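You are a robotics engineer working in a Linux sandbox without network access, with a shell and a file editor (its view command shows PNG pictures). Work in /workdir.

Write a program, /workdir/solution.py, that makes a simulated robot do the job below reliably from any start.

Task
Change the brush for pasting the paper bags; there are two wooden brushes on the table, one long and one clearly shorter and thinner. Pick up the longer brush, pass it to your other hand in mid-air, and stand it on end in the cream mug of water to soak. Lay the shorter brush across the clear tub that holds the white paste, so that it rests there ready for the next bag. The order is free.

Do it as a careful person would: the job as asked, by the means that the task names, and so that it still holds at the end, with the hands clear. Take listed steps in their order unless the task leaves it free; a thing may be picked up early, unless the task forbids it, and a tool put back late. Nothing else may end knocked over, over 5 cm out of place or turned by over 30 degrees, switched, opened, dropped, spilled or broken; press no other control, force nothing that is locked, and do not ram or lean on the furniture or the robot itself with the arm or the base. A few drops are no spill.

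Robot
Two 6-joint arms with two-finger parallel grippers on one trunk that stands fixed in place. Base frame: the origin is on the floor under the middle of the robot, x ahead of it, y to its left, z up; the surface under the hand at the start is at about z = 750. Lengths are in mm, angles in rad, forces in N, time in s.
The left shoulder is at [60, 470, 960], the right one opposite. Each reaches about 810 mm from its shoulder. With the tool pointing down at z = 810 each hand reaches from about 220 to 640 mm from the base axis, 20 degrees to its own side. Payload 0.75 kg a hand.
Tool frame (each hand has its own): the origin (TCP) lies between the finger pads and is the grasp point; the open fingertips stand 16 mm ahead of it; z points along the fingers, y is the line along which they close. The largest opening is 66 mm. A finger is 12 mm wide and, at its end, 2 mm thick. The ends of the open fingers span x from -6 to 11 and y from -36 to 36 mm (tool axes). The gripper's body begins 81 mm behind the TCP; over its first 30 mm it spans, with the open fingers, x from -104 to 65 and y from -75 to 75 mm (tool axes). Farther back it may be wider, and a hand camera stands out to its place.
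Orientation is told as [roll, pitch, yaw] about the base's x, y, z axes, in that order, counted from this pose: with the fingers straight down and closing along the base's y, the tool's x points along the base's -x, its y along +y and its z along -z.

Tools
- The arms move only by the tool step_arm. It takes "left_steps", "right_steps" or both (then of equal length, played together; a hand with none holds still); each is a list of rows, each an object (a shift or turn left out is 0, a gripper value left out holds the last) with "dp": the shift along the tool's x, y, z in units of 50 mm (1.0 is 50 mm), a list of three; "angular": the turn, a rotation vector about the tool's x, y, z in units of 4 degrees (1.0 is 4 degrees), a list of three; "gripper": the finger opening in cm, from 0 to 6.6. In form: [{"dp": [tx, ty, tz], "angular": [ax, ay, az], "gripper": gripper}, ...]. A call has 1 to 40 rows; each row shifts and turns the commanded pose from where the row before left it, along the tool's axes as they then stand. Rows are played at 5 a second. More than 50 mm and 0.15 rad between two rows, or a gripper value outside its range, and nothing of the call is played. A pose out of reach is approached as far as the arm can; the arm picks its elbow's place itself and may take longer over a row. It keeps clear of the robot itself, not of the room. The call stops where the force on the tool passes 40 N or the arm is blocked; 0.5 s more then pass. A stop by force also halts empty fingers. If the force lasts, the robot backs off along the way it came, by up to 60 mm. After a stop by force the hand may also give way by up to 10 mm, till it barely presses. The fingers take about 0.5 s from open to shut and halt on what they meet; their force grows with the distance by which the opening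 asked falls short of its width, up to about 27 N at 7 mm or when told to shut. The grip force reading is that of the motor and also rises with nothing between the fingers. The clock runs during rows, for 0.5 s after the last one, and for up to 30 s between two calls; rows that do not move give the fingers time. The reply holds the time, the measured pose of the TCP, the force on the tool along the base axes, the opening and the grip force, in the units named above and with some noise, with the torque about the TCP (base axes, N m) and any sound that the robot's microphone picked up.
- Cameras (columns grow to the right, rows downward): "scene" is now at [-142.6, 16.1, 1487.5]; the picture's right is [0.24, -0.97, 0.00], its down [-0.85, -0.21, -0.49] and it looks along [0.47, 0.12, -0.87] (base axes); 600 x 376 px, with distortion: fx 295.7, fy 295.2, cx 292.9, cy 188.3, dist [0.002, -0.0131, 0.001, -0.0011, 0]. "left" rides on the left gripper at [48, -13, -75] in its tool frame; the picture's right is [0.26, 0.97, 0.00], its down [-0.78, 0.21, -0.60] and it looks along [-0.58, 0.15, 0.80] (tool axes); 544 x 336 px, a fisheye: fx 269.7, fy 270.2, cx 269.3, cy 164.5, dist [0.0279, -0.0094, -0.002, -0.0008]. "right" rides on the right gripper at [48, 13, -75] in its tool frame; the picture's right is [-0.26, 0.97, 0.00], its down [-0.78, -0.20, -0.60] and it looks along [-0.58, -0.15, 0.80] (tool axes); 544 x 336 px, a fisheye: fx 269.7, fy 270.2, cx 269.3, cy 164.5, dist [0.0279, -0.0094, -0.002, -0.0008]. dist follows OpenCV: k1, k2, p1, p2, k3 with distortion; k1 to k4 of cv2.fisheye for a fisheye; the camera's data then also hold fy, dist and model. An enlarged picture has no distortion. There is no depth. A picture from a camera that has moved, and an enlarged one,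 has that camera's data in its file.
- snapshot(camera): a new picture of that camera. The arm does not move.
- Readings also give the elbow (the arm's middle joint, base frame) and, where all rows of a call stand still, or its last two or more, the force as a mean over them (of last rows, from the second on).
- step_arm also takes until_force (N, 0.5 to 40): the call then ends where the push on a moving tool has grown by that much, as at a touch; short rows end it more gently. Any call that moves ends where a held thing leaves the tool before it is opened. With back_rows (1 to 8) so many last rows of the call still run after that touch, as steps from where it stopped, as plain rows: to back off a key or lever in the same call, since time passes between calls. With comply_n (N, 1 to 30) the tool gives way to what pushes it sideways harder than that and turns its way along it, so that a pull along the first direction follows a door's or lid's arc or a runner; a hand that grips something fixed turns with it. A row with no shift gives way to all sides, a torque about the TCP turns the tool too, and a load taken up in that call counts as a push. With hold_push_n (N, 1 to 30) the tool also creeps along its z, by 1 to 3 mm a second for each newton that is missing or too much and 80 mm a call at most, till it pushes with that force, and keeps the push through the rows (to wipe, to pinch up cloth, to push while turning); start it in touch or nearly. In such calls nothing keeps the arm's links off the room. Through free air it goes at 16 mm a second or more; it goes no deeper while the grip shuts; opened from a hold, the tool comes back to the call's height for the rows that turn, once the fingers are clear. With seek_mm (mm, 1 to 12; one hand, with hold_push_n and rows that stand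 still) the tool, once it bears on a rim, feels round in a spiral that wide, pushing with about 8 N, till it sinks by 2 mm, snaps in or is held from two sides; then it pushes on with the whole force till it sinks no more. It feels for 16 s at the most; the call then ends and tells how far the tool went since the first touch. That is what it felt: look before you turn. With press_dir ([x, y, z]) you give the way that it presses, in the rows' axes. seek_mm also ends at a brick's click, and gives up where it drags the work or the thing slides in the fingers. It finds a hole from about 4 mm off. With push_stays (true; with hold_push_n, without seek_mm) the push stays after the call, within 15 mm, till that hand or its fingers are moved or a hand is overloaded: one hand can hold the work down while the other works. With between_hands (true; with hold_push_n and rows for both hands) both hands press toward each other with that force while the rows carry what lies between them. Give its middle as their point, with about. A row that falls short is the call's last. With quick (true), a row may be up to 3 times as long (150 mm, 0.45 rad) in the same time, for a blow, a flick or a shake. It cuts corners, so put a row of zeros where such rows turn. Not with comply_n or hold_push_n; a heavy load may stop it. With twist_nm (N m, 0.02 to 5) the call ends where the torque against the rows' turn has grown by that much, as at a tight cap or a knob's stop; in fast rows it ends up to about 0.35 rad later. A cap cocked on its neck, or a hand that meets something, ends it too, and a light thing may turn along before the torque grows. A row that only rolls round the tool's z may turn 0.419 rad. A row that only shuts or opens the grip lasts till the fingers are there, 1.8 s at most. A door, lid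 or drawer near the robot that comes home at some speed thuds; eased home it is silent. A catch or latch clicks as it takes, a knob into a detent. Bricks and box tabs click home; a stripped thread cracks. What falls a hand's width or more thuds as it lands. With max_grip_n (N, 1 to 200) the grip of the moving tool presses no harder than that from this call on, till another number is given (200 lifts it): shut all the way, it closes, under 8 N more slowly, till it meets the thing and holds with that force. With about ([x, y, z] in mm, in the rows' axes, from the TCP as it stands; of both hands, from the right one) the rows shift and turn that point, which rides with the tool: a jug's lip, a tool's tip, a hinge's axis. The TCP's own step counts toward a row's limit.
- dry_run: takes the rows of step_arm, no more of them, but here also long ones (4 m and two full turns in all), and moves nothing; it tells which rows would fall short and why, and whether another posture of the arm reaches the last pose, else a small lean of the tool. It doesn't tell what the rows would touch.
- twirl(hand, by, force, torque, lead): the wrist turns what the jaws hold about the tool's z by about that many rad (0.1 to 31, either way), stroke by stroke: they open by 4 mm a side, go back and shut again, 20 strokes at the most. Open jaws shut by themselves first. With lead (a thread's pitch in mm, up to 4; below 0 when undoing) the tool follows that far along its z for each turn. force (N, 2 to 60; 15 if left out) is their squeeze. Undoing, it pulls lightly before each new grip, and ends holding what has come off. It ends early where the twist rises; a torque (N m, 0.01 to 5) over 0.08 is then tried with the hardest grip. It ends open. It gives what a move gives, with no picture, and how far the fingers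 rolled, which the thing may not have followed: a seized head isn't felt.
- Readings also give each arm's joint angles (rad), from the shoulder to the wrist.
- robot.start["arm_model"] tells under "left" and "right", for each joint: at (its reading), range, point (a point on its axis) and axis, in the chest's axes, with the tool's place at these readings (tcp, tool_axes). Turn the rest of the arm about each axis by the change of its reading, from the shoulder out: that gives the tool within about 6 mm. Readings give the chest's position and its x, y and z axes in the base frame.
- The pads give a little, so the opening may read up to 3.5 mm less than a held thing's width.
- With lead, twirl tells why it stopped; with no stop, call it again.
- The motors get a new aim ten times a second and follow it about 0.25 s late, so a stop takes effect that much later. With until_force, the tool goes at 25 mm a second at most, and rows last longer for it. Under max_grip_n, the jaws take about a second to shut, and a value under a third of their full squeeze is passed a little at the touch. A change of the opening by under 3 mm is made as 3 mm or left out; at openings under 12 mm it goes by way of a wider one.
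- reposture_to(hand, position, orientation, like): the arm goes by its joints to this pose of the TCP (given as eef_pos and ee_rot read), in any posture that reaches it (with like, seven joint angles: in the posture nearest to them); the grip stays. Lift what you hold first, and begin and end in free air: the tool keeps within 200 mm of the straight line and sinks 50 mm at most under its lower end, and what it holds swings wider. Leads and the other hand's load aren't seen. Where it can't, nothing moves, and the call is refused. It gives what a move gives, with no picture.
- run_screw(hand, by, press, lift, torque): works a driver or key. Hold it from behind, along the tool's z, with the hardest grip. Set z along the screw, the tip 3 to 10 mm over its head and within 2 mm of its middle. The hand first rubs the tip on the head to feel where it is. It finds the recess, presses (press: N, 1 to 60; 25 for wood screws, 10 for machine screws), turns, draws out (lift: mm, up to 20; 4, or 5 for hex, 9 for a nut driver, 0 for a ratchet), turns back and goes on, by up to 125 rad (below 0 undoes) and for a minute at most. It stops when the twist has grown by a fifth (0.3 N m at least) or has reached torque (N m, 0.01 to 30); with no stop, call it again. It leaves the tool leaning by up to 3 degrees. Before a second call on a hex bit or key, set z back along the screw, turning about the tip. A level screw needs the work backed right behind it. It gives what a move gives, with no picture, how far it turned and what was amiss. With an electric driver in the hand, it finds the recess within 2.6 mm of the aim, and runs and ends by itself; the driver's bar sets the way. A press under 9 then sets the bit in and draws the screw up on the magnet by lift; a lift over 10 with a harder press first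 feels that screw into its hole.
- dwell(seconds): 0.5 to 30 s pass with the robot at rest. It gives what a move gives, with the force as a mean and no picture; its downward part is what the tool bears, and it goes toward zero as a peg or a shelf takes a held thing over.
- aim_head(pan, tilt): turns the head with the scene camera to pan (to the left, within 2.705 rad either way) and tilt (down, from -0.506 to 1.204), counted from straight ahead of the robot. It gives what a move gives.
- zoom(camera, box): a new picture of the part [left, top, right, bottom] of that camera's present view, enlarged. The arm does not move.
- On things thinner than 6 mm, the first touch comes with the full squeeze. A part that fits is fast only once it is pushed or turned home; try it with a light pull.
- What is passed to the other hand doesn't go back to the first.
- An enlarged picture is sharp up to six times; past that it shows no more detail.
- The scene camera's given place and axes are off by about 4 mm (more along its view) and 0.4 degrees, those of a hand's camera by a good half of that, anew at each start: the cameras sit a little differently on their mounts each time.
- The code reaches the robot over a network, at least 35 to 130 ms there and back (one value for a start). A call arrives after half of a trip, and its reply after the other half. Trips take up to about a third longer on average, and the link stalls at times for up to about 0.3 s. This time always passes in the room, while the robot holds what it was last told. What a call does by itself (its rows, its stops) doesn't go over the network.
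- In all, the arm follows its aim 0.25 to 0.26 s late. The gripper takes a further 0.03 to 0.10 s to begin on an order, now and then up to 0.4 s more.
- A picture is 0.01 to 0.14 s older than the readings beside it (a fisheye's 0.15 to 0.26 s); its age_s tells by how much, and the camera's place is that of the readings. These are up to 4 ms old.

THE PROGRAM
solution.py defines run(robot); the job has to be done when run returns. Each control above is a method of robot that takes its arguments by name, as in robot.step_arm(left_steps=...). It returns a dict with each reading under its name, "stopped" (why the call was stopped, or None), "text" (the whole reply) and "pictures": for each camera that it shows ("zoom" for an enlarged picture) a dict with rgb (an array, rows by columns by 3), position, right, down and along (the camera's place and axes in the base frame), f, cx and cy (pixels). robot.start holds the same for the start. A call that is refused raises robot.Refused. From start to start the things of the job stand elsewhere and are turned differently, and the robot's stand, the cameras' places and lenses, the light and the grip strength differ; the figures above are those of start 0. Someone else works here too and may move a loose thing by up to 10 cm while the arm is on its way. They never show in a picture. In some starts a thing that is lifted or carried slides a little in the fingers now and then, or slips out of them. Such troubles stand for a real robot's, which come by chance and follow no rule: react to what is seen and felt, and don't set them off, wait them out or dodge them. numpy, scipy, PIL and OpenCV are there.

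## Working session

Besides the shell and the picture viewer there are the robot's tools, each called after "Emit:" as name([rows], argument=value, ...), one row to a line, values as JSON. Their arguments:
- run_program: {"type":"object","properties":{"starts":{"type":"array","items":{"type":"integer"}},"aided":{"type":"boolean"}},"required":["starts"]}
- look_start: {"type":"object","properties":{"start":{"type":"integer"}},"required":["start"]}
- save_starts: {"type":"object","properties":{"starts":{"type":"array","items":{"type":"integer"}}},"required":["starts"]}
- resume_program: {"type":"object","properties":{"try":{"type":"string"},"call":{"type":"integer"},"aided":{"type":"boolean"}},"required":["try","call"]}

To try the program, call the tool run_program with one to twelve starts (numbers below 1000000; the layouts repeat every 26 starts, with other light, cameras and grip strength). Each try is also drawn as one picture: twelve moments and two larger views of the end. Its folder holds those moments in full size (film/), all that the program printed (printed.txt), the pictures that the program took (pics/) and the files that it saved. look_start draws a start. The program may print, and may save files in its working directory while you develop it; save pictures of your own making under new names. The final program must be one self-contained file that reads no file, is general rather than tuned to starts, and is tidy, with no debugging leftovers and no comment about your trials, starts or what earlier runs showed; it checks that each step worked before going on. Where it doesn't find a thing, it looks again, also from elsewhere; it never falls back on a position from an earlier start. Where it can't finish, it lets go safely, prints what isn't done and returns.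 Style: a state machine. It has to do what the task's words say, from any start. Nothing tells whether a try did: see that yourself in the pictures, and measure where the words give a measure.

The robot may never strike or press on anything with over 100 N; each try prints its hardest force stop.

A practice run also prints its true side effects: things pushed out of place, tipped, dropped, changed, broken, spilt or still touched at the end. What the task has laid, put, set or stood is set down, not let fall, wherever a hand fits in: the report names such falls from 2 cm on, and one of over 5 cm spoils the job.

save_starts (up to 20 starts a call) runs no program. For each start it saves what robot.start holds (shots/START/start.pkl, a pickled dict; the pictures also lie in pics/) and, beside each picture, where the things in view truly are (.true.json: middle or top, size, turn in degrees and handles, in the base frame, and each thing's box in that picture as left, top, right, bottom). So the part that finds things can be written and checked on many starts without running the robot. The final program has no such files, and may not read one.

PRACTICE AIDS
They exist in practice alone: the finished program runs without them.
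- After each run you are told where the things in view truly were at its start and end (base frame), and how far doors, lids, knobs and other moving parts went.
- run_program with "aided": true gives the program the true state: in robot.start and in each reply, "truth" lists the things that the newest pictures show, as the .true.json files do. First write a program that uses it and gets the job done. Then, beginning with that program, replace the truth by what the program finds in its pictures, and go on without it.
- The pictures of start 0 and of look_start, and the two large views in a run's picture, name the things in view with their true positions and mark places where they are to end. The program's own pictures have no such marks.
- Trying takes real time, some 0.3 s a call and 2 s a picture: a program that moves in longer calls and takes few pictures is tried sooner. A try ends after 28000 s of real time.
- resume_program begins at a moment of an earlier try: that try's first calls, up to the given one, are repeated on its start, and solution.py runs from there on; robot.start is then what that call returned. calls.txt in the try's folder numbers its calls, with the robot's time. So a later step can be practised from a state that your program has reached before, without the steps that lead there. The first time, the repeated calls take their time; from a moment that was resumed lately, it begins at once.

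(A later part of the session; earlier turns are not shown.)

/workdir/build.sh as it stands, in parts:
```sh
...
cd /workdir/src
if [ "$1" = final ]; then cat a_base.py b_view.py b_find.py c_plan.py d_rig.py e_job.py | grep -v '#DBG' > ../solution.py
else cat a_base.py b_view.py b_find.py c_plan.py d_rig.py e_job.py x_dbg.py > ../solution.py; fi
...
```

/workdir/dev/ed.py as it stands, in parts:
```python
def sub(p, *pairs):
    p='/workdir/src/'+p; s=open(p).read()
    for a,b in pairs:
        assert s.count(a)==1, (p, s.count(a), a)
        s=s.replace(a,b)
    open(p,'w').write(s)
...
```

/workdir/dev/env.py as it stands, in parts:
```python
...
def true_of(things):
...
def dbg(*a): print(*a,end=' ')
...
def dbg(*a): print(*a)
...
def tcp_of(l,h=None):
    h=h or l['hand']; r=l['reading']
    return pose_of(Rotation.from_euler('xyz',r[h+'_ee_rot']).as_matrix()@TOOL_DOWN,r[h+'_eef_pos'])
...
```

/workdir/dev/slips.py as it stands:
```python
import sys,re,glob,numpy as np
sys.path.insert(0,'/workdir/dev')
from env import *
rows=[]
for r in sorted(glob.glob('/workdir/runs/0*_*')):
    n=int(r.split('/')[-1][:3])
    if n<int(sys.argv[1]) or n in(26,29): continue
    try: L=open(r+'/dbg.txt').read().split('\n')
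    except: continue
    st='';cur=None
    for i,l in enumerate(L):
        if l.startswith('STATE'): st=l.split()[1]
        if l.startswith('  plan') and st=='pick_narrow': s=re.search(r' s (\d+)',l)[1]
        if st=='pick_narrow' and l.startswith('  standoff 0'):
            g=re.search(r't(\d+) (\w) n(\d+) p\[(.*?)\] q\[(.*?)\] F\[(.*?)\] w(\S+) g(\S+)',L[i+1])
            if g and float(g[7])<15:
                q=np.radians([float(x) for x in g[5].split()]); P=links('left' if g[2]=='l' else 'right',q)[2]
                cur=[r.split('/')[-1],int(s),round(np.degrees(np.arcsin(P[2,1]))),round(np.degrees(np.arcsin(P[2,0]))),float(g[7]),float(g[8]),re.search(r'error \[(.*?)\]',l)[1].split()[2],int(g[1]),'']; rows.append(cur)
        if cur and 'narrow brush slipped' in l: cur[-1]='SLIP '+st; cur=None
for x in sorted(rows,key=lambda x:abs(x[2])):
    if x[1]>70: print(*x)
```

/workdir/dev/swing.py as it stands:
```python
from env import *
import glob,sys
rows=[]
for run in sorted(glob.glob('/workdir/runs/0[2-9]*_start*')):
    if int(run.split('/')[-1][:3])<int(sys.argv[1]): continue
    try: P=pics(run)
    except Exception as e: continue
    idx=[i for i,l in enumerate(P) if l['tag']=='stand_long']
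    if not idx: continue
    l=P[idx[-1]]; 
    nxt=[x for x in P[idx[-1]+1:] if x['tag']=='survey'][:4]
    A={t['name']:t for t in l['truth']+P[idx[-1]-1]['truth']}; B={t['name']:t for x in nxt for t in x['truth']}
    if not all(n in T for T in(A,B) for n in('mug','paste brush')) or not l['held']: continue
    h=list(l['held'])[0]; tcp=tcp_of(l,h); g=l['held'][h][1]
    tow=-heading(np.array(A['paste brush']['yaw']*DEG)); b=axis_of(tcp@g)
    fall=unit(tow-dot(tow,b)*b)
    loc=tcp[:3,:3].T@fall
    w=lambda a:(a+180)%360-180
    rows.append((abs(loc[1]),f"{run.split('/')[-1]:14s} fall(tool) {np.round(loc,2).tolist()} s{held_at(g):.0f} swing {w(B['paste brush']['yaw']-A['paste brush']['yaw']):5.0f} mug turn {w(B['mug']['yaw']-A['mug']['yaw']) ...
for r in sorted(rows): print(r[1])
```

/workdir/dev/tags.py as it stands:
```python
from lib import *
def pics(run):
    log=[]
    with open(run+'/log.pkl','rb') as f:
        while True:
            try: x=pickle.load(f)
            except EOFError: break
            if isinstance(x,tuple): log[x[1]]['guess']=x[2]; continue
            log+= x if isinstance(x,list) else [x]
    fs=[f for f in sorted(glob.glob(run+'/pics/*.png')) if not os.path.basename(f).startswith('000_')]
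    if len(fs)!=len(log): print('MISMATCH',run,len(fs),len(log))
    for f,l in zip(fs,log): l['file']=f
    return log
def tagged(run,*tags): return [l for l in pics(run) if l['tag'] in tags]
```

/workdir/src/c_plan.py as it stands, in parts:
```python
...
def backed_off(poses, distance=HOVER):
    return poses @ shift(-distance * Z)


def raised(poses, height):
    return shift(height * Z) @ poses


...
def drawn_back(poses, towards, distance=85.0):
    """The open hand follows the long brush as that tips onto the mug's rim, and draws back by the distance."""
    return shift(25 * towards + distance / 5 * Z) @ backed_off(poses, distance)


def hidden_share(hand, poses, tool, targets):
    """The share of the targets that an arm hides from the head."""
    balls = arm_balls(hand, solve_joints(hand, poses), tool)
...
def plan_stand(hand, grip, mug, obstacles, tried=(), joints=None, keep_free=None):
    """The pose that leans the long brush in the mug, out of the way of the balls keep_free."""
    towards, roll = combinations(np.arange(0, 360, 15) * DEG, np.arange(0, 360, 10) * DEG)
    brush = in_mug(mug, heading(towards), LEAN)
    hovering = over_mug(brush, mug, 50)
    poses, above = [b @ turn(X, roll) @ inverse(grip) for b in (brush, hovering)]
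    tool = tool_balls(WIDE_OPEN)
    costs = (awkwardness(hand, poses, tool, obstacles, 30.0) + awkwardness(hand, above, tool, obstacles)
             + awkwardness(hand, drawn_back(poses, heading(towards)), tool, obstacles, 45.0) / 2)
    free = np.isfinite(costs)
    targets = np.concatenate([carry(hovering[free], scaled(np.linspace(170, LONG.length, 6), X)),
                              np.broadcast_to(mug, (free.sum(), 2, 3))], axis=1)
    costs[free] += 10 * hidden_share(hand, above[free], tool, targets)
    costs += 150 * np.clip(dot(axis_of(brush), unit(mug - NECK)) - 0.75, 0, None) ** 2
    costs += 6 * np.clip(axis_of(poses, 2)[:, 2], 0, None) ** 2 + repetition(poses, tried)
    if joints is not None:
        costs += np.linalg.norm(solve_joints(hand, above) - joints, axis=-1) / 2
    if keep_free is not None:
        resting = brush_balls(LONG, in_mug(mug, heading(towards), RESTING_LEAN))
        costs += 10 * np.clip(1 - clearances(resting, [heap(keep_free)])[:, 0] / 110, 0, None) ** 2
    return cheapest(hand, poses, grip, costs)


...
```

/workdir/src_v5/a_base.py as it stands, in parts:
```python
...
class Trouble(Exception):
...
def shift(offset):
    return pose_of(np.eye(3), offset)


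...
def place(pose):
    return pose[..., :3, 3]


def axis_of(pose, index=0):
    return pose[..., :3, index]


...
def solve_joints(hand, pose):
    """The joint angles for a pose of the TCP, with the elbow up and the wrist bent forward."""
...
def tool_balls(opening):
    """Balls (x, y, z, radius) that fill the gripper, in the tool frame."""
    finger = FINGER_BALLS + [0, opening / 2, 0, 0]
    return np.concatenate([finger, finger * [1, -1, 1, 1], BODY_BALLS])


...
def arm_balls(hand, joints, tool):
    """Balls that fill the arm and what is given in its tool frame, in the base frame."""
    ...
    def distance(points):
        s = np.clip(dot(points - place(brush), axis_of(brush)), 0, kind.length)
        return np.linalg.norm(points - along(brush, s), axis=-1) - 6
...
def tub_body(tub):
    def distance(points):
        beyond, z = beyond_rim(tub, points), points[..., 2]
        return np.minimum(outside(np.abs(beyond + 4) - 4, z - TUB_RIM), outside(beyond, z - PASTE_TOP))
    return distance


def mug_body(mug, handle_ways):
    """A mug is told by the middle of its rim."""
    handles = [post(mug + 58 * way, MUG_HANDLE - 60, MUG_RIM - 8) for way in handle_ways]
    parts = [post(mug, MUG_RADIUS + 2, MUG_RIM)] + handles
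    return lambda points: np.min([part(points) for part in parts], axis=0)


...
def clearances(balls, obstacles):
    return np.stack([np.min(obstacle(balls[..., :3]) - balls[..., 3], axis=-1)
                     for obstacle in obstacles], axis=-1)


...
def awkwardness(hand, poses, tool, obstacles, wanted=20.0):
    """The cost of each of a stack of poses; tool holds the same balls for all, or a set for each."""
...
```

```bash
cd /workdir && for s in 228 214 211; do echo == $s; sed -n '/STATE stand_long/,/STATE survey/p' runs/037_start$s/dbg.txt | grep -v -E "pic#|mug share|mugs|measure" | cut -c1-130; done
```

```text
== 228
STATE stand_long t64 cpu4
  plan cost 2.1 s 125
      t72 r n30 p[ 441.3    6.3 1012.4] q[ 39  26  85  78  41 -35] F[14 13 -2] w5.9 g33.0 
      t78 r n29 p[ 456.2 -105.  1115.7] q[ 29   9 109 120  49  74] F[15  9 -1] w5.9 g33.0 
  held mid[ 432.8 -104.8 1064. ] yaw157.3 el-64.1 TRUE [428.0, -102.0, 1064.0] yaw157.0 el65 foot906.0
  TIPERR [-1.3  2.4  3.3] true [-8.5 -7.6 62.3]
  tip over mug [-9.8 -5.1 65.6] lean 26
      t84 r n6 p[ 461.3 -102.7 1093. ] q[ 29  12 110 125  53  68] F[0 0 6] w5.9 g33.4 
      t85 r n5 p[ 465.6  -99.6 1070. ] q[ 29  15 110 125  53  67] F[-12  -5   3] w5.9 g33.2 
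      t87 r n4 p[ 465.7  -99.1 1070.9] q[ 29  15 109 125  53  67] F[-9 -5 -2] w5.9 g33.4 
      t88 r n4 p[ 467.   -99.6 1072. ] q[ 28  15 109 124  53  67] F[-7 -5 -4] w5.9 g32.7 
  held mid[ 444.8  -99.8 1021.7] yaw158.5 el-63.7 TRUE [439.0, -96.0, 1021.0] yaw158.0 el65 foot862.0
  TIPERR [-1.4  1.7  4.6] true [ 2.  -2.6 19.3]
  tip over mug [ 0.6 -0.9 23.9] lean 26
      t96 r n15 p[449.3 -91.  973.1] q[ 31  27 116 137  64  48] F[3 2 6] w5.9 g32.7 
      t97 r n4 p[448.8 -91.8 967.2] q[ 31  28 116 137  65  47] F[3 0 9] w5.9 g32.9 
  held mid[419.7 -89.5 913.5] yaw157.4 el-64.7 TRUE [418.0, -87.0, 913.0] yaw157.0 el65 foot754.0
  TIPERR [-3.9  2.6  3.6] true [-17.3   7.  -89.3]
  tip in mug [-21.3   9.6 -85.7]
      t105 r n11 p[449.  -91.8 966.7] q[ 31  28 116 137  65  47] F[-1 -1  1] w64.0 g0.1 
      t107 r n6 p[463.3 -97.4 958.1] q[ 29  30 113 133  65  50] F[-11  -6   3] w64.0 g0.0 
      t110 r n11 p[ 446.9 -180.1  967.9] q[ 18  23 125 125  72  50] F[12  5 -9] w64.0 g0.1 
STATE survey t110 cpu6
== 214
STATE stand_long t64 cpu5
  plan cost 1.2 s 111
      t71 r n28 p[ 531.5  -43.1 1116.6] q[ 32  23  83 104  35  95] F[-2 -2 -9] w4.6 g33.0 
  held mid[ 491.9  -41.8 1067.5] yaw172.3 el-66.0 TRUE [497.0, -46.0, 1063.0] yaw172.0 el65 foot904.0
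  TIPERR [-3.2  2.5  5.5] true [-9.5 -7.7 61.3]
  tip over mug [-12.7  -5.2  66.7] lean 24
      t77 r n6 p[ 541.7  -39.6 1097.4] q[ 32  26  83 111  36  87] F[-10  -6   1] w4.6 g32.9 
      t79 r n5 p[ 544.8  -38.2 1078. ] q[ 32  28  82 111  37  86] F[-4 -2  3] w4.6 g33.3 
      t80 r n4 p[ 544.4  -38.2 1075.8] q[ 32  28  83 111  37  87] F[-5 -3  2] w4.6 g33.1 
  held mid[ 504.8  -36.1 1023.5] yaw172.6 el-65.4 TRUE [508.0, -40.0, 1018.0] yaw172.0 el64 foot860.0
  TIPERR [-2.1  1.7  6.8] true [ 0.3 -1.5 16.8]
  tip over mug [-1.8  0.2 23.6] lean 25
      t88 r n15 p[530.4 -37.1 969. ] q[ 33  36  92 131  44  62] F[4 2 8] w4.6 g33.0 
      t89 r n4 p[528.8 -37.2 969.5] q[ 33  36  92 131  45  62] F[10  4  9] w4.6 g32.7 
  held mid[483.5 -34.3 914.5] yaw174.5 el-64.3 TRUE [486.0, -38.0, 912.0] yaw174.0 el64 foot754.0
  TIPERR [-3.3  1.4  4.5] true [-23.2  -1.7 -88.7]
  tip in mug [-26.5  -0.3 -84.2]
      t97 r n11 p[527.6 -36.4 968.8] q[ 33  36  92 131  45  62] F[-1 -2  0] w64.4 g0.0 
      t99 r n6 p[545.6 -37.3 956.1] q[ 32  39  87 126  45  66] F[-15  -9   4] w64.4 g0.0 
      t102 r n11 p[ 521.3 -116.6  975.4] q[ 25  28 105 125  52  64] F[15  8 -7] w64.4 g0.0 
STATE survey t102 cpu6
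== 211
STATE stand_long t56 cpu5
  plan cost 2.6 s 101
      t61 r n15 p[ 480.4   94.2 1115.7] q[ 61  36  59 -81  29 -73] F[ 2  5 -8] w4.9 g19.6 
  held mid[ 463.5  103.3 1067.2] yaw126.9 el-67.0 TRUE [457.0, 104.0, 1070.0] yaw129.0 el66 foot910.0
  TIPERR [ 7.5  4.6 -1.4] true [ -8.2 -18.3  66.7]
  tip over mug [ -0.7 -13.6  65.2] lean 23
      t67 r n6 p[ 482.8  100.1 1109.3] q[ 61  38  58 -88  29 -64] F[ -8 -18  -1] w4.9 g20.0 
      t69 r n6 p[ 482.4  107.9 1077.4] q[ 62  40  58 -89  29 -63] F[ -6 -13   1] w4.9 g19.9 
  held mid[ 464.1  118.1 1027. ] yaw129.6 el-66.0 TRUE [458.0, 120.0, 1027.0] yaw129.0 el66 foot867.0
  TIPERR [3.  3.5 2.6] true [-7.2 -2.3 23.7]
  tip over mug [-4.2  1.3 26.2] lean 24
      t77 r n15 p[475.3 123.  966.8] q[  63   50   62 -111   33  -37] F[2 2 5] w4.9 g19.9 
      t78 r n4 p[474.9 121.6 964.7] q[  63   50   63 -112   33  -36] F[5 6 6] w4.9 g20.1 
  held mid[451.7 131.4 913.3] yaw129.4 el-65.0 TRUE [452.0, 132.0, 914.0] yaw129.0 el65 foot754.0
  TIPERR [-4.2  6.4  2.5] true [-14.1  10.8 -88.8]
  tip in mug [-18.3  17.1 -86.3]
      t86 r n11 p[475.9 120.3 963.7] q[  63   50   63 -113   33  -35] F[ 2  4 -1] w63.9 g0.1 
      t88 r n6 p[484.8 105.4 938.2] q[  61   50   67 -116   32  -32] F[ 8 18 -6] w63.9 g0.0 
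      t91 r n12 p[422.6  57.  990.3] q[  65   33   90 -121   40  -23] F[ 9 17 -6] w63.9 g0.1 
STATE survey t91 cpu7
```

```bash
cd /workdir/dev && cat > dip2.py <<'E'
from env import *
import glob,sys,re
rows=[]
for run in sorted(glob.glob('/workdir/runs/0[2-9]*_start*')):
    n=int(run.split('/')[-1][:3])
    if n<25 or n in(32,33,34,36) or not os.path.exists(run+'/dbg.txt'): continue
    P=pics(run); L=[l for l in P if l['tag']=='stand_long']
    if not L or not L[-1]['held']: continue
    l=L[-1]; T=true_of(sum([x['truth'] for x in P[:4]],[])+l['truth'])
    if not all(k in T for k in('mug','long','tub')): continue
    h=list(l['held'])[0]; tcp=tcp_of(l,h); tow=-axis_of(T['long'])
    obs=[table_top,base_plate,mug_body(place(T['mug']),[-axis_of(T['mug'])]),tub_body(T['tub'])]
    cs=[clearances(arm_balls(h,solve_joints(h,p),tool_balls(66)),obs) for p in(tcp,raised(drawn_back(tcp,tow,0.0),-40))]
    rows.append((cs[1].min(),f"{run.split('/')[-1]:14s} {cs[0]} {cs[1]}"))
for r in sorted(rows)[:10]: print(r[1])
E
python3 dip2.py; python3 slips.py 20 | cut -c1-200 | tail -30
```

```text
027_start52    [ 81.  163.5   7.5  26.2] [ 41.  145.3  18.7 -15. ]
025_start52    [ 87.2 165.2  12.2  32.3] [ 47.2 147.   19.7  -8.8]
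031_start168   [108.9 208.9  22.9 241. ] [ 68.9 208.7  -8.7 235.6]
031_start156   [ 87.7 167.2   7.   35. ] [ 47.7 149.1   7.7  -6.9]
027_start78    [ 90.8 173.   13.2  37.1] [ 50.8 158.   12.5  -5.2]
027_start64    [110.3 231.6  26.4 253.4] [ 70.3 212.    5.2 234.9]
031_start160   [119.5 221.7  36.9 193.4] [ 79.5 200.8   5.9 166.2]
035_start160   [121.1 222.7  37.9 195.3] [ 81.1 201.8   6.3 166.9]
030_start148   [110.8 219.6  32.7 199.7] [ 70.8 199.4  13.6 187.2]
028_start86    [120.9 192.8  37.8 198.1] [ 80.9 207.1  13.9 166.4]
025_start44 145 8 16 8.3 32.7 2. 127 
030_start136 135 -8 0 7.9 26.6 1.6 122 
031_start177 135 -8 -1 8.4 33.4 -1.3 123 
035_start177 135 -8 1 8.4 33.8 -1.4 123 
037_start214 135 -8 -1 8.3 32.8 -0. 131 
037_start228 135 -8 0 8.4 32.8 2. 146 
037_start229 135 -8 -1 8.4 33.5 2.3 120 
031_start172 145 9 -15 8.3 22.1 0. 150 
020_start37 135 12 0 8.2 33.3 -0.6 130 
027_start64 135 -12 -2 8.4 27.2 2.5 119 
027_start97 135 -12 0 8.4 28.5 1.4 138 
030_start141 135 12 -1 8.1 32.9 2.1 126 
030_start149 135 -12 0 8.4 25.4 -1. 128 
031_start160 165 12 14 8.2 29.6 2.5 122 
031_start168 135 -12 -2 8.1 32.4 7. 121 
031_start176 135 12 16 8.3 33.3 0.9 126 
035_start160 155 12 15 8.5 29.9 1.3 118 
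035_start176 135 12 16 8.3 32.8 1. 130 
037_start219 135 13 -1 8.5 25.6 -1.9 117 
021_start19 135 -14 16 0.0 25.8 14.2 259 
028_start180 135 -15 15 8.4 26.8 4.1 135 
030_start148 155 -15 -14 8.1 33.3 8. 267 
020_start24 135 -16 14 8.2 32.5 3.2 120 
030_start148 155 -19 -28 8.1 33.0 10.6 184 SLIP pick_narrow
028_start102 135 -20 14 8.5 21.7 6.5 116 
028_start154 135 -20 13 8.5 32.7 0.4 130 
027_start76 135 -21 15 8.4 33.1 2.9 120 
037_start232 135 -21 14 8.4 21.0 3.4 114 
030_start148 155 24 16 8.5 33.1 4.2 224 SLIP lay_narrow
027_start102 165 -41 0 0.0 15.1 2.8 149 
```

```bash
cd /workdir && python3 - <<'E'
import sys; sys.path.insert(0,'/workdir/dev')
from ed import *
sub('c_plan.py',
('''    """The open hand follows the long brush as that tips onto the mug's rim, and draws back by the distance."""
    return shift(25 * towards + distance / 5 * Z) @ backed_off(poses, distance)
''','''    """The open hand follows the long brush as that tips onto the mug's rim, and draws back by the distance.

    It aims a little high, because an arm sags when its shoulder turns from lowering to lifting.
    """
    return shift(30 * towards + (15 + distance / 10) * Z) @ backed_off(poses, distance)
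'''),
('costs = (awkwardness(hand, poses, tool, obstacles, 30.0) + awkwardness(hand, above, tool, obstacles)','costs = (awkwardness(hand, poses, tool, obstacles, 50.0) + awkwardness(hand, above, tool, obstacles)'),
('tool, obstacles, 45.0) / 2)','tool, obstacles, 50.0) / 2)'))
E
./build.sh; cat dev/plantest.py | head -60
```

```text
1656 ../solution.py
from env import *
import sys
for f in('d_rig','e_job'): exec(compile(open(f'/workdir/src/{f}.py').read(),f,'exec'))
class R:
    def __init__(s,n): s.start=pickle.load(open(f'/workdir/shots/{n}/start.pkl','rb'))
EYE=np.array([-133.5,0,1495.])
def job(n):
    j=Job(R(n)); T=true_of(truth(n)); j.mug=place(T['mug']); j.tub=T['tub']
    j.handle_ways=np.array([axis_of(T['mug']),unit((j.mug-EYE)*[1,1,0])]); j.lying={LONG:T['long'],NARROW:T['narrow']}; return j
el=lambda q:round(solve_joints(q.hand,q.pose)[2]/DEG)
def chain(j):
    t=time.time(); pl=j.plan_long()
    if pl is None: return 'NO LONG',np.inf
    p,st=pl
    del j.lying[LONG]
    spot=(place(j.tub)+j.mug)/2
    o,k=plan_meeting(p.hand,p.grip,solve_joints(p.hand,p.pose),spot,j.obstacles(),[])
    S=plan_stand(k.hand,k.grip,j.mug,j.obstacles(),[],solve_joints(k.hand,k.pose),j.room_for_narrow())
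    j.standing=in_mug(j.mug,-unit(axis_of(S.pose@S.grip)*[1,1,0]),RESTING_LEAN)
    pn=j.plan_narrow()
    if pn is None: return 'NO NARROW',np.inf
    a,b=pn; rl=lambda q:-np.degrees(np.arcsin((q.pose@q.grip)[2,1])); x=f'rolls {rl(a):.0f} {rl(b):.0f}'
    return f'pick {p.hand[0]} {p.cost:.1f} s{held_at(p.grip):.0f} e{el(p)} meet {o.cost:.1f} stand {S.cost:.1f} e{el(S)} narrow {a.hand[0]} {a.cost:.1f} s{held_at(a.grip):.0f} e{el(a)} lay {b.hand[0]} {b.cost:.1f} e{el(b)} {x} {time.time()-t:.1f}s', max(p.cost,o.cost,S.cost,a.cost,b.cost)
def one(a):
    n,seed=a; r=np.random.default_rng(seed*100+n); j=job(n); what='-'; d=np.zeros(3)
    if seed:
        what=['narrow','narrow','mug','tub'][seed%4]
        for _ in range(50):
            j=job(n); d=heading(np.array(r.uniform(0,7)))*r.uniform(60,100)
            if what=='narrow':
                b=j.lying[NARROW]; c=along(b,124); j.lying[NARROW]=shift(c+d)@turn(Z,r.uniform(-.3,.3))@shift(-c)@b
            elif what=='mug': j.mug=j.mug+d
            else: j.tub=shift(d)@j.tub; j.lying[LONG]=shift(d)@j.lying[LONG]
            P=along(j.lying[NARROW],np.linspace(0,248,20))
            if beyond_rim(j.tub,P).min()>15 and np.linalg.norm((P-j.mug)[:,:2],axis=1).min()>60 and beyond_rim(j.tub,j.mug)>60 and P[:,0].mean()>190 and j.mug[0]>225: break
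    s,c=chain(j); return n,what,d[:2].round(),s,c
if __name__=='__main__':
    from multiprocessing import Pool
    seeds=[int(x) for x in sys.argv[2:]]
    with Pool(os.cpu_count()) as P: res=P.map(one,[(n,s) for s in seeds for n in range(26)])
    for r in res:
        if r[-1]>float(sys.argv[1]): print(*r[:-1])
    print(len(res))
```

Emit:
run_program(starts=[234,260,246,238,235,239,241,242], aided=true)

```text
start 234: the program ran to its end; ended at 187 s after 104 calls; force stops 0; side effects: none; picture: runs/038_start234/film.png
truly, at the start (base frame, mm): paste brush middle [414.0, 63.0, 811.0], turned 64.0 degrees; mug middle [391.0, -166.0, 797.0], turned -89.0 degrees; narrow brush middle [264.0, -56.0, 755.0], turned -118.0 degrees; paste tub middle [429.0, 64.0, 778.0], turned -81.0 degrees; starch paste middle [424.0, 77.0, 769.0]; bone folder middle [442.0, -289.0, 753.0], turned -18.0 degrees; half-made paper bag middle [368.0, 358.0, 754.0]; card mat middle [375.0, 362.0, 750.0], its own corners [[238.0, 591.0, 750.0], [226.0, 138.0, 750.0], [509.0, 151.0, 750.0], [525.0, 568.0, 750.0]], 100% lying open; paper sheet under the former middle [366.0, 392.0, 751.0], its own corners [[213.0, 618.0, 750.0], [224.0, 149.0, 751.0], [519.0, 189.0, 751.0], [508.0, 610.0, 750.0]], 100% lying open
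truly, at the end (base frame, mm): paste brush middle [436.0, -102.0, 904.0], turned -140.0 degrees; mug middle [391.0, -166.0, 797.0], turned -89.0 degrees; narrow brush middle [407.0, 61.0, 810.0], turned 9.0 degrees; paste tub middle [429.0, 64.0, 778.0], turned -81.0 degrees; paper sheet under the former middle [366.0, 392.0, 751.0], its own corners [[213.0, 618.0, 750.0], [224.0, 149.0, 751.0], [519.0, 189.0, 751.0], [508.0, 610.0, 750.0]], 100% lying open; half-made paper bag middle [368.0, 358.0, 754.0]; card mat middle [375.0, 362.0, 750.0], its own corners [[238.0, 591.0, 750.0], [226.0, 138.0, 750.0], [509.0, 151.0, 750.0], [525.0, 568.0, 750.0]], 100% lying open; cardboard former middle [453.0, 359.0, 753.0], turned -90.0 degrees; bone folder middle [442.0, -289.0, 753.0], turned -18.0 degrees; paper bag middle [475.0, 711.0, 752.0]; paper bag middle [500.0, 750.0, 782.0]; paper bag middle [478.0, 758.0, 775.0]; paper bag middle [479.0, 753.0, 771.0]; paper bag middle [492.0, 755.0, 778.0]; paper bag middle [478.0, 750.0, 768.0]; paper bag middle [473.0, 749.0, 764.0]
Done.

start 260: the program ran to its end; ended at 178 s after 99 calls; force stops 0; side effects: none; picture: runs/038_start260/film.png
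truly, at the start (base frame, mm): paste brush middle [414.0, 63.0, 811.0], turned 64.0 degrees; mug middle [391.0, -166.0, 797.0], turned -89.0 degrees; narrow brush middle [264.0, -56.0, 755.0], turned -118.0 degrees; paste tub middle [429.0, 64.0, 778.0], turned -81.0 degrees; starch paste middle [424.0, 77.0, 769.0]; bone folder middle [442.0, -289.0, 753.0], turned -18.0 degrees; half-made paper bag middle [368.0, 358.0, 754.0]; card mat middle [375.0, 362.0, 750.0], its own corners [[238.0, 591.0, 750.0], [226.0, 138.0, 750.0], [509.0, 151.0, 750.0], [525.0, 568.0, 750.0]], 100% lying open; paper sheet under the former middle [366.0, 392.0, 751.0], its own corners [[213.0, 618.0, 750.0], [224.0, 149.0, 751.0], [519.0, 189.0, 751.0], [508.0, 610.0, 750.0]], 100% lying open; spare blank middle [681.0, -134.0, 751.0], its own corners [[551.0, 78.0, 751.0], [546.0, -342.0, 751.0], [811.0, -345.0, 751.0], [816.0, 75.0, 751.0]], 100% lying open; spare blank middle [683.0, -137.0, 752.0], its own corners [[555.0, 75.0, 752.0], [546.0, -345.0, 752.0], [811.0, -350.0, 752.0], [820.0, 70.0, 752.0]], 100% lying open; spare blank middle [683.0, -135.0, 750.0], its own corners [[556.0, 78.0, 750.0], [546.0, -342.0, 750.0], [811.0, -348.0, 751.0], [821.0, 71.0, 750.0]], 100% lying open; spare blank middle [684.0, -128.0, 751.0], its own corners [[549.0, 81.0, 751.0], [554.0, -339.0, 751.0], [819.0, -336.0, 751.0], [814.0, 84.0, 751.0]], 100% lying open; spare blank middle [689.0, -128.0, 751.0], its own corners [[553.0, 80.0, 751.0], [560.0, -340.0, 751.0], [825.0, -335.0, 751.0], [818.0, 85.0, 751.0]], 100% lying open; spare blank middle [687.0, -140.0, 750.0], its own corners [[550.0, 67.0, 750.0], [561.0, -353.0, 750.0], [825.0, -346.0, 750.0], [814.0, 74.0, 750.0]], 100%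 lying open
truly, at the end (base frame, mm): paste brush middle [434.0, -99.0, 903.0], turned -134.0 degrees; mug middle [391.0, -166.0, 797.0], turned -89.0 degrees; narrow brush middle [410.0, 64.0, 810.0], turned 9.0 degrees; paste tub middle [429.0, 64.0, 778.0], turned -81.0 degrees; paper sheet under the former middle [366.0, 392.0, 751.0], its own corners [[213.0, 618.0, 750.0], [224.0, 149.0, 751.0], [519.0, 189.0, 751.0], [508.0, 610.0, 750.0]], 100% lying open; half-made paper bag middle [368.0, 358.0, 754.0]; card mat middle [375.0, 362.0, 750.0], its own corners [[238.0, 591.0, 750.0], [226.0, 138.0, 750.0], [509.0, 151.0, 750.0], [525.0, 568.0, 750.0]], 100% lying open; cardboard former middle [453.0, 359.0, 753.0], turned -90.0 degrees; bone folder middle [442.0, -289.0, 753.0], turned -18.0 degrees; paper bag middle [475.0, 711.0, 752.0]; paper bag middle [500.0, 750.0, 782.0]; paper bag middle [478.0, 758.0, 775.0]; paper bag middle [479.0, 753.0, 771.0]; paper bag middle [492.0, 755.0, 778.0]; paper bag middle [478.0, 750.0, 768.0]; paper bag middle [473.0, 749.0, 764.0]
Done.

start 246: the program ran to its end; ended at 152 s after 96 calls; force stops 0; side effects: none; picture: runs/038_start246/film.png
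truly, at the start (base frame, mm): paste brush middle [414.0, 63.0, 811.0], turned 64.0 degrees; mug middle [448.0, -184.0, 797.0], turned 87.0 degrees; narrow brush middle [221.0, -20.0, 755.0], turned -92.0 degrees; paste tub middle [429.0, 64.0, 778.0], turned -81.0 degrees; starch paste middle [424.0, 77.0, 769.0]; half-made paper bag middle [368.0, 358.0, 754.0]; card mat middle [375.0, 362.0, 750.0], its own corners [[238.0, 591.0, 750.0], [226.0, 138.0, 750.0], [509.0, 151.0, 750.0], [525.0, 568.0, 750.0]], 100% lying open; paper sheet under the former middle [366.0, 392.0, 751.0], its own corners [[213.0, 618.0, 750.0], [224.0, 149.0, 751.0], [519.0, 189.0, 751.0], [508.0, 610.0, 750.0]], 100% lying open; cardboard former middle [453.0, 359.0, 753.0], turned -90.0 degrees; bone folder middle [442.0, -289.0, 753.0], turned -18.0 degrees
truly, at the end (base frame, mm): paste brush middle [502.0, -234.0, 898.0], turned 150.0 degrees; mug middle [448.0, -184.0, 797.0], turned 87.0 degrees; narrow brush middle [418.0, 62.0, 810.0], turned 10.0 degrees; paste tub middle [429.0, 64.0, 778.0], turned -81.0 degrees; paper sheet under the former middle [366.0, 392.0, 751.0], its own corners [[213.0, 618.0, 750.0], [224.0, 149.0, 751.0], [519.0, 189.0, 751.0], [508.0, 610.0, 750.0]], 100% lying open; half-made paper bag middle [368.0, 358.0, 754.0]; card mat middle [375.0, 362.0, 750.0], its own corners [[238.0, 591.0, 750.0], [226.0, 138.0, 750.0], [509.0, 151.0, 750.0], [525.0, 568.0, 750.0]], 100% lying open; cardboard former middle [453.0, 359.0, 753.0], turned -90.0 degrees; bone folder middle [442.0, -289.0, 753.0], turned -18.0 degrees; paper bag middle [475.0, 711.0, 752.0]; paper bag middle [500.0, 750.0, 782.0]; paper bag middle [478.0, 758.0, 775.0]; paper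 bag middle [479.0, 753.0, 771.0]; paper bag middle [492.0, 755.0, 778.0]; paper bag middle [478.0, 750.0, 768.0]; paper bag middle [473.0, 749.0, 764.0]
Done.

start 238: the program ran to its end; ended at 166 s after 105 calls; force stops 0; side effects: none; picture: runs/038_start238/film.png
truly, at the start (base frame, mm): paste brush middle [364.0, 113.0, 811.0], turned 64.0 degrees; mug middle [372.0, -128.0, 797.0], turned 165.0 degrees; narrow brush middle [250.0, -111.0, 755.0], turned 91.0 degrees; paste tub middle [379.0, 114.0, 778.0], turned -81.0 degrees; starch paste middle [374.0, 127.0, 769.0]; bone folder middle [392.0, -239.0, 753.0], turned -18.0 degrees; half-made paper bag middle [318.0, 408.0, 754.0]; card mat middle [325.0, 412.0, 750.0], its own corners [[188.0, 641.0, 750.0], [176.0, 188.0, 750.0], [459.0, 201.0, 750.0], [475.0, 618.0, 750.0]], 100% lying open; cardboard former middle [403.0, 409.0, 753.0], turned -90.0 degrees; spare blank middle [631.0, -84.0, 751.0], its own corners [[501.0, 128.0, 751.0], [496.0, -292.0, 751.0], [761.0, -295.0, 751.0], [766.0, 125.0, 751.0]], 100% lying open; spare blank middle [633.0, -87.0, 752.0], its own corners [[505.0, 125.0, 752.0], [496.0, -295.0, 752.0], [761.0, -300.0, 752.0], [770.0, 120.0, 752.0]], 100% lying open; spare blank middle [633.0, -85.0, 750.0], its own corners [[506.0, 128.0, 750.0], [496.0, -292.0, 750.0], [761.0, -298.0, 751.0], [771.0, 121.0, 750.0]], 100% lying open; spare blank middle [634.0, -78.0, 751.0], its own corners [[499.0, 131.0, 751.0], [504.0, -289.0, 751.0], [769.0, -286.0, 751.0], [764.0, 134.0, 751.0]], 100% lying open; spare blank middle [637.0, -90.0, 750.0], its own corners [[500.0, 117.0, 750.0], [511.0, -303.0, 750.0], [775.0, -296.0, 750.0], [764.0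, 124.0, 750.0]], 100% lying open; spare blank middle [639.0, -78.0, 751.0], its own corners [[503.0, 130.0, 751.0], [510.0, -290.0, 751.0], [775.0, -285.0, 751.0], [768.0, 135.0, 751.0]], 100% lying open; paper sheet under the former middle [316.0, 442.0, 751.0], its own corners [[163.0, 668.0, 750.0], [174.0, 199.0, 751.0], [469.0, 239.0, 751.0], [458.0, 660.0, 750.0]], 100% lying open
truly, at the end (base frame, mm): paste brush middle [445.0, -101.0, 899.0], turned -154.0 degrees; mug middle [372.0, -128.0, 797.0], turned 165.0 degrees; narrow brush middle [369.0, 99.0, 810.0], turned -20.0 degrees; paste tub middle [378.0, 114.0, 778.0], turned -81.0 degrees; paper sheet under the former middle [316.0, 442.0, 751.0], its own corners [[163.0, 668.0, 750.0], [174.0, 199.0, 751.0], [469.0, 239.0, 751.0], [458.0, 660.0, 750.0]], 100% lying open; half-made paper bag middle [318.0, 408.0, 754.0]; card mat middle [325.0, 412.0, 750.0], its own corners [[188.0, 641.0, 750.0], [176.0, 188.0, 750.0], [459.0, 201.0, 750.0], [475.0, 618.0, 750.0]], 100% lying open; cardboard former middle [403.0, 409.0, 753.0], turned -90.0 degrees; bone folder middle [392.0, -239.0, 753.0], turned -18.0 degrees; paper bag middle [425.0, 761.0, 752.0]; paper bag middle [450.0, 800.0, 782.0]; paper bag middle [522.0, 722.0, 753.0]; paper bag middle [442.0, 805.0, 778.0]; paper bag middle [429.0, 803.0, 771.0]; paper bag middle [428.0, 800.0, 768.0]; paper bag middle [428.0, 808.0, 775.0]
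pick_narrow: the left hand's camera does not find the narrow brush
Done.

start 235: the program ran to its end; ended at 152 s after 92 calls; force stops 0; side effects: none; picture: runs/038_start235/film.png
truly, at the start (base frame, mm): paste brush middle [364.0, 63.0, 811.0], turned 64.0 degrees; mug middle [392.0, -180.0, 797.0], turned -157.0 degrees; narrow brush middle [255.0, -31.0, 755.0], turned 99.0 degrees; paste tub middle [379.0, 63.0, 778.0], turned -81.0 degrees; starch paste middle [374.0, 77.0, 769.0]; bone folder middle [392.0, -289.0, 753.0], turned -18.0 degrees; spare blank middle [631.0, -134.0, 751.0], its own corners [[501.0, 78.0, 751.0], [496.0, -342.0, 751.0], [761.0, -345.0, 751.0], [766.0, 75.0, 751.0]], 100% lying open; spare blank middle [633.0, -138.0, 752.0], its own corners [[505.0, 75.0, 752.0], [496.0, -345.0, 752.0], [761.0, -350.0, 752.0], [770.0, 70.0, 752.0]], 100% lying open; spare blank middle [634.0, -128.0, 751.0], its own corners [[499.0, 81.0, 751.0], [504.0, -339.0, 751.0], [769.0, -337.0, 751.0], [764.0, 83.0, 751.0]], 100% lying open; spare blank middle [639.0, -128.0, 751.0], its own corners [[503.0, 80.0, 751.0], [510.0, -340.0, 751.0], [775.0, -336.0, 751.0], [768.0, 84.0, 751.0]], 100% lying open; spare blank middle [637.0, -140.0, 750.0], its own corners [[500.0, 66.0, 750.0], [510.0, -353.0, 750.0], [775.0, -346.0, 750.0], [764.0, 73.0, 750.0]], 100% lying open; half-made paper bag middle [318.0, 358.0, 754.0]; card mat middle [325.0, 362.0, 750.0], its own corners [[188.0, 591.0, 750.0], [176.0, 138.0, 750.0], [459.0, 151.0, 750.0], [475.0, 568.0, 750.0]], 100% lying open
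truly, at the end (base frame, mm): paste brush middle [448.0, -226.0, 902.0], turned 127.0 degrees; mug middle [392.0, -180.0, 797.0], turned -157.0 degrees; narrow brush middle [382.0, 60.0, 810.0], turned 10.0 degrees; paste tub middle [379.0, 64.0, 778.0], turned -81.0 degrees; paper sheet under the former middle [316.0, 392.0, 751.0], its own corners [[163.0, 618.0, 750.0], [174.0, 149.0, 751.0], [469.0, 189.0, 751.0], [458.0, 610.0, 750.0]], 100% lying open; half-made paper bag middle [318.0, 358.0, 754.0]; card mat middle [325.0, 362.0, 750.0], its own corners [[188.0, 591.0, 750.0], [176.0, 138.0, 750.0], [459.0, 151.0, 750.0], [475.0, 568.0, 750.0]], 100% lying open; cardboard former middle [403.0, 359.0, 753.0], turned -90.0 degrees; bone folder middle [392.0, -289.0, 753.0], turned -18.0 degrees; paper bag middle [425.0, 711.0, 752.0]; paper bag middle [450.0, 750.0, 782.0]; paper bag middle [442.0, 755.0, 778.0]; paper bag middle [428.0, 758.0, 775.0]; paper bag middle [429.0, 753.0, 771.0]; paper bag middle [428.0, 750.0, 768.0]; paper bag middle [423.0, 749.0, 764.0]
Done.

start 239: the program ran to its end; ended at 151 s after 92 calls; force stops 0; side effects: none; picture: runs/038_start239/film.png
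truly, at the start (base frame, mm): paste brush middle [464.0, 113.0, 811.0], turned 64.0 degrees; mug middle [461.0, -114.0, 797.0], turned -159.0 degrees; narrow brush middle [288.0, -77.0, 755.0], turned -112.0 degrees; paste tub middle [479.0, 114.0, 778.0], turned -81.0 degrees; bone folder middle [492.0, -239.0, 753.0], turned -18.0 degrees; starch paste middle [474.0, 127.0, 769.0]
truly, at the end (base frame, mm): paste brush middle [533.0, -141.0, 898.0], turned 147.0 degrees; mug middle [461.0, -114.0, 797.0], turned -159.0 degrees; narrow brush middle [470.0, 107.0, 810.0], turned 9.0 degrees; paste tub middle [479.0, 114.0, 778.0], turned -81.0 degrees; paper sheet under the former middle [416.0, 442.0, 751.0], its own corners [[263.0, 668.0, 750.0], [274.0, 199.0, 751.0], [569.0, 239.0, 751.0], [558.0, 660.0, 750.0]], 100% lying open; half-made paper bag middle [418.0, 408.0, 754.0]; card mat middle [425.0, 412.0, 750.0], its own corners [[288.0, 641.0, 750.0], [276.0, 188.0, 750.0], [559.0, 201.0, 750.0], [575.0, 618.0, 750.0]], 100% lying open; cardboard former middle [503.0, 409.0, 753.0], turned -90.0 degrees; bone folder middle [492.0, -239.0, 753.0], turned -18.0 degrees
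Done.

start 241: the program ran to its end; ended at 150 s after 94 calls; force stops 0; side effects: none; picture: runs/038_start241/film.png
truly, at the start (base frame, mm): paste brush middle [464.0, 13.0, 811.0], turned 64.0 degrees; mug middle [487.0, -227.0, 797.0], turned 168.0 degrees; narrow brush middle [320.0, -27.0, 755.0], turned -63.0 degrees; paste tub middle [479.0, 13.0, 778.0], turned -81.0 degrees; starch paste middle [474.0, 27.0, 769.0]; half-made paper bag middle [418.0, 308.0, 754.0]; card mat middle [425.0, 312.0, 750.0], its own corners [[288.0, 541.0, 750.0], [276.0, 88.0, 750.0], [559.0, 101.0, 750.0], [575.0, 518.0, 750.0]], 100% lying open; paper sheet under the former middle [416.0, 342.0, 751.0], its own corners [[263.0, 568.0, 750.0], [274.0, 99.0, 751.0], [569.0, 139.0, 751.0], [558.0, 560.0, 750.0]], 100% lying open; cardboard former middle [503.0, 309.0, 753.0], turned -90.0 degrees; bone folder middle [492.0, -339.0, 753.0], turned -18.0 degrees
truly, at the end (base frame, mm): paste brush middle [546.0, -280.0, 899.0], turned 128.0 degrees; mug middle [487.0, -227.0, 797.0], turned 168.0 degrees; narrow brush middle [468.0, 29.0, 810.0], turned 9.0 degrees; paste tub middle [479.0, 14.0, 778.0], turned -81.0 degrees; paper sheet under the former middle [416.0, 342.0, 751.0], its own corners [[263.0, 568.0, 750.0], [274.0, 99.0, 751.0], [569.0, 139.0, 751.0], [558.0, 560.0, 750.0]], 100% lying open; half-made paper bag middle [418.0, 308.0, 754.0]; card mat middle [425.0, 312.0, 750.0], its own corners [[288.0, 541.0, 750.0], [276.0, 88.0, 750.0], [559.0, 101.0, 750.0], [575.0, 518.0, 750.0]], 100% lying open; bone folder middle [492.0, -339.0, 753.0], turned -18.0 degrees; cardboard former middle [503.0, 309.0, 753.0], turned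 -90.0 degrees; paper bag middle [525.0, 661.0, 752.0]; paper bag middle [550.0, 700.0, 782.0]; paper bag middle [528.0, 708.0, 775.0]; paper bag middle [529.0, 703.0, 771.0]; paper bag middle [528.0, 700.0, 768.0]; paper bag middle [523.0, 699.0, 764.0]; paper bag middle [542.0, 705.0, 778.0]
Done.

start 242: the program ran to its end; ended at 164 s after 101 calls; force stops 0; side effects: none; picture: runs/038_start242/film.png
truly, at the start (base frame, mm): paste brush middle [414.0, 63.0, 811.0], turned 64.0 degrees; mug middle [388.0, -186.0, 797.0], turned 2.0 degrees; narrow brush middle [239.0, -112.0, 755.0], turned -95.0 degrees; paste tub middle [429.0, 64.0, 778.0], turned -81.0 degrees; starch paste middle [424.0, 77.0, 769.0]; half-made paper bag middle [368.0, 358.0, 754.0]; card mat middle [375.0, 362.0, 750.0], its own corners [[238.0, 591.0, 750.0], [226.0, 138.0, 750.0], [509.0, 151.0, 750.0], [525.0, 568.0, 750.0]], 100% lying open; cardboard former middle [453.0, 359.0, 753.0], turned -90.0 degrees; paper sheet under the former middle [366.0, 392.0, 751.0], its own corners [[213.0, 618.0, 750.0], [224.0, 149.0, 751.0], [519.0, 189.0, 751.0], [508.0, 610.0, 750.0]], 100% lying open; bone folder middle [442.0, -289.0, 753.0], turned -18.0 degrees
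truly, at the end (base frame, mm): paste brush middle [418.0, -145.0, 898.0], turned -140.0 degrees; mug middle [388.0, -186.0, 797.0], turned 2.0 degrees; narrow brush middle [417.0, 65.0, 810.0], turned 9.0 degrees; paste tub middle [429.0, 64.0, 778.0], turned -81.0 degrees; paper sheet under the former middle [366.0, 392.0, 751.0], its own corners [[213.0, 618.0, 750.0], [224.0, 149.0, 751.0], [519.0, 189.0, 751.0], [508.0, 610.0, 750.0]], 100% lying open; half-made paper bag middle [368.0, 358.0, 754.0]; card mat middle [375.0, 362.0, 750.0], its own corners [[238.0, 591.0, 750.0], [226.0, 138.0, 750.0], [509.0, 151.0, 750.0], [525.0, 568.0, 750.0]], 100% lying open; cardboard former middle [453.0, 359.0, 753.0], turned -90.0 degrees; bone folder middle [442.0, -289.0, 753.0], turned -18.0 degrees; paper bag middle [475.0, 711.0, 752.0]; paper bag middle [500.0, 750.0, 782.0]; paper bag middle [478.0, 758.0, 775.0]; paper bag middle [479.0, 753.0, 771.0]; paper bag middle [492.0, 755.0, 778.0]; paper bag middle [478.0, 750.0, 768.0]; paper bag middle [473.0, 749.0, 764.0]
pick_narrow: the left hand's camera does not find the narrow brush
Done.
```

```bash
cd /workdir/dev && python3 swing.py 38; python3 dip2.py | grep 038_; for s in 238 242; do grep -E "narrow mid|TROUBLE" ../runs/038_start$s/dbg.txt | cut -c1-130; done; for s in 234 260; do sed -n '/tip in mug/,/STATE survey/p' ../runs/038_start$s/dbg.txt | cut -c1-130; grep -E "^STATE|plan cost" ../runs/038_start$s/dbg.txt | tr '\n' ';' | cut -c1-500; echo; done; timeout 500 python3 plantest.py 12 0 1 2 3 | cut -c1-200 | tail -20
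```

```text
038_start242   fall(tool) [0.03, 0.88, 0.48] s119 swing     4 mug turn    0 shift 0 z 898.0
038_start260   fall(tool) [-0.05, -0.91, -0.42] s129 swing    11 mug turn    0 shift 0 z 903.0
038_start234   fall(tool) [-0.07, -0.91, -0.4] s132 swing     6 mug turn    0 shift 0 z 904.0
038_start235   fall(tool) [-0.05, 0.92, -0.39] s160 swing    -3 mug turn    0 shift 0 z 902.0
038_start238   fall(tool) [0.03, 0.95, 0.31] s121 swing     1 mug turn    0 shift 0 z 899.0
038_start241   fall(tool) [0.1, 0.98, -0.19] s149 swing    -1 mug turn    0 shift 0 z 899.0
038_start246   fall(tool) [0.04, 0.99, -0.09] s137 swing    -1 mug turn    0 shift 0 z 898.0
038_start239   fall(tool) [0.07, 1.0, 0.02] s114 swing     0 mug turn    0 shift 0 z 898.0
038_start246   [ 91.1 214.1   6.3 240.9] [ 66.1 215.7   2.6 241.8]
038_start234   [ 88.4 167.1   7.8  35.5] [ 63.4 155.4  13.4   7.7]
038_start260   [ 90.2 169.5  14.1  35.2] [ 65.2 158.   22.8   9.2]
038_start242   [117.  204.1  29.3 174. ] [ 92.  214.2  13.3 146.4]
038_start238   [119.1 220.3  35.8 188.1] [ 94.1 201.9  13.9 170. ]
  narrow mid[ 256.2 -111.4  755. ] yaw90.6 el0.0 TRUE [250.0, -111.0, 755.0] yaw91.0 el1 foot748.0
  narrow mid[ 257.1 -111.9  755. ] yaw90.4 el0.0 TRUE [250.0, -111.0, 755.0] yaw91.0 el1 foot748.0
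  TROUBLE the left hand's camera does not find the narrow brush
  narrow mid[ 264.7 -175.1  755. ] yaw90.3 el0.0 TRUE [259.0, -175.0, 755.0] yaw91.0 el1 foot748.0
  narrow mid[374.6 102.7 811. ] yaw-20.0 el0.0 TRUE [369.0, 99.0, 810.0] yaw-20.0 el0 foot805.0
  narrow mid[ 241.1 -108.2  755. ] yaw-94.0 el0.0 TRUE [239.0, -112.0, 755.0] yaw-95.0 el1 foot749.0
  narrow mid[ 240.8 -108.4  755. ] yaw-94.4 el0.0 TRUE [239.0, -112.0, 755.0] yaw-95.0 el1 foot749.0
  TROUBLE the left hand's camera does not find the narrow brush
  narrow mid[310.8 -68.8 755. ] yaw-86.0 el0.0 TRUE [309.0, -72.0, 755.0] yaw-86.0 el1 foot748.0
  narrow mid[418.3  64.8 811. ] yaw9.0 el0.0 TRUE [417.0, 65.0, 810.0] yaw9.0 el0 foot805.0
  tip in mug [-17.9 -16.1 -87. ]
      t117 l n11 p[ 433.4 -131.   949.1] q[ -50   53   70 -137   47  -57] F[-5  7  5] w64.3 g0.0 
      t119 l n7 p[ 458.4 -115.9  954.7] q[ -47   52   68 -132   46  -62] F[-11  12   0] w64.3 g0.0 
      t122 l n11 p[447.9 -33.2 956.5] q[ -41   42   90 -133   58  -55] F[ 13 -14  -9] w64.3 g0.0 
STATE survey t122 cpu7
STATE survey t0 cpu1;STATE pick_long t7 cpu2;STATE pass_on t32 cpu3;  plan cost 2.5 s 45;STATE stand_long t65 cpu4;  plan cost 3.5 s 119;STATE survey t122 cpu7;STATE pick_narrow t127 cpu8;STATE lay_narrow t154 cpu10;  plan cost 1.2 s 131 grip [125.5  -0.  -21.4] [-1.  -0.   0.3];STATE survey t182 cpu11;

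  tip in mug [-12.6 -14.4 -86. ]
      t108 l n11 p[ 438.4 -121.8  951.2] q[ -49   52   72 -139   49  -56] F[-1  3  4] w63.6 g0.0 
      t110 l n7 p[ 462.5 -106.   955.3] q[ -46   52   70 -133   48  -61] F[-10  11   0] w63.6 g0.0 
      t113 l n11 p[453.  -24.2 960.8] q[ -40   41   91 -134   60  -55] F[ 13 -14  -9] w63.6 g0.0 
STATE survey t113 cpu7
STATE survey t0 cpu0;STATE pick_long t7 cpu2;STATE pass_on t27 cpu3;  plan cost 2.5 s 45;STATE stand_long t60 cpu4;  plan cost 3.5 s 114;STATE survey t113 cpu7;STATE pick_narrow t118 cpu9;STATE lay_narrow t149 cpu10;  plan cost 1.3 s 132 grip [126.   -0.  -23.4] [-1.  -0.   0.3];STATE survey t172 cpu11;

0 tub [ 50. -79.] pick l 14.0 s75 e56 meet 2.7 stand 4.6 e119 narrow l 1.6 s135 e66 lay l 3.6 e64 rolls -0 -15 3.2s
15 tub [ 67. -67.] pick l 24.9 s165 e52 meet 3.2 stand 1.5 e119 narrow r 1.0 s135 e96 lay r 7.8 e57 rolls -0 22 2.8s
104
```

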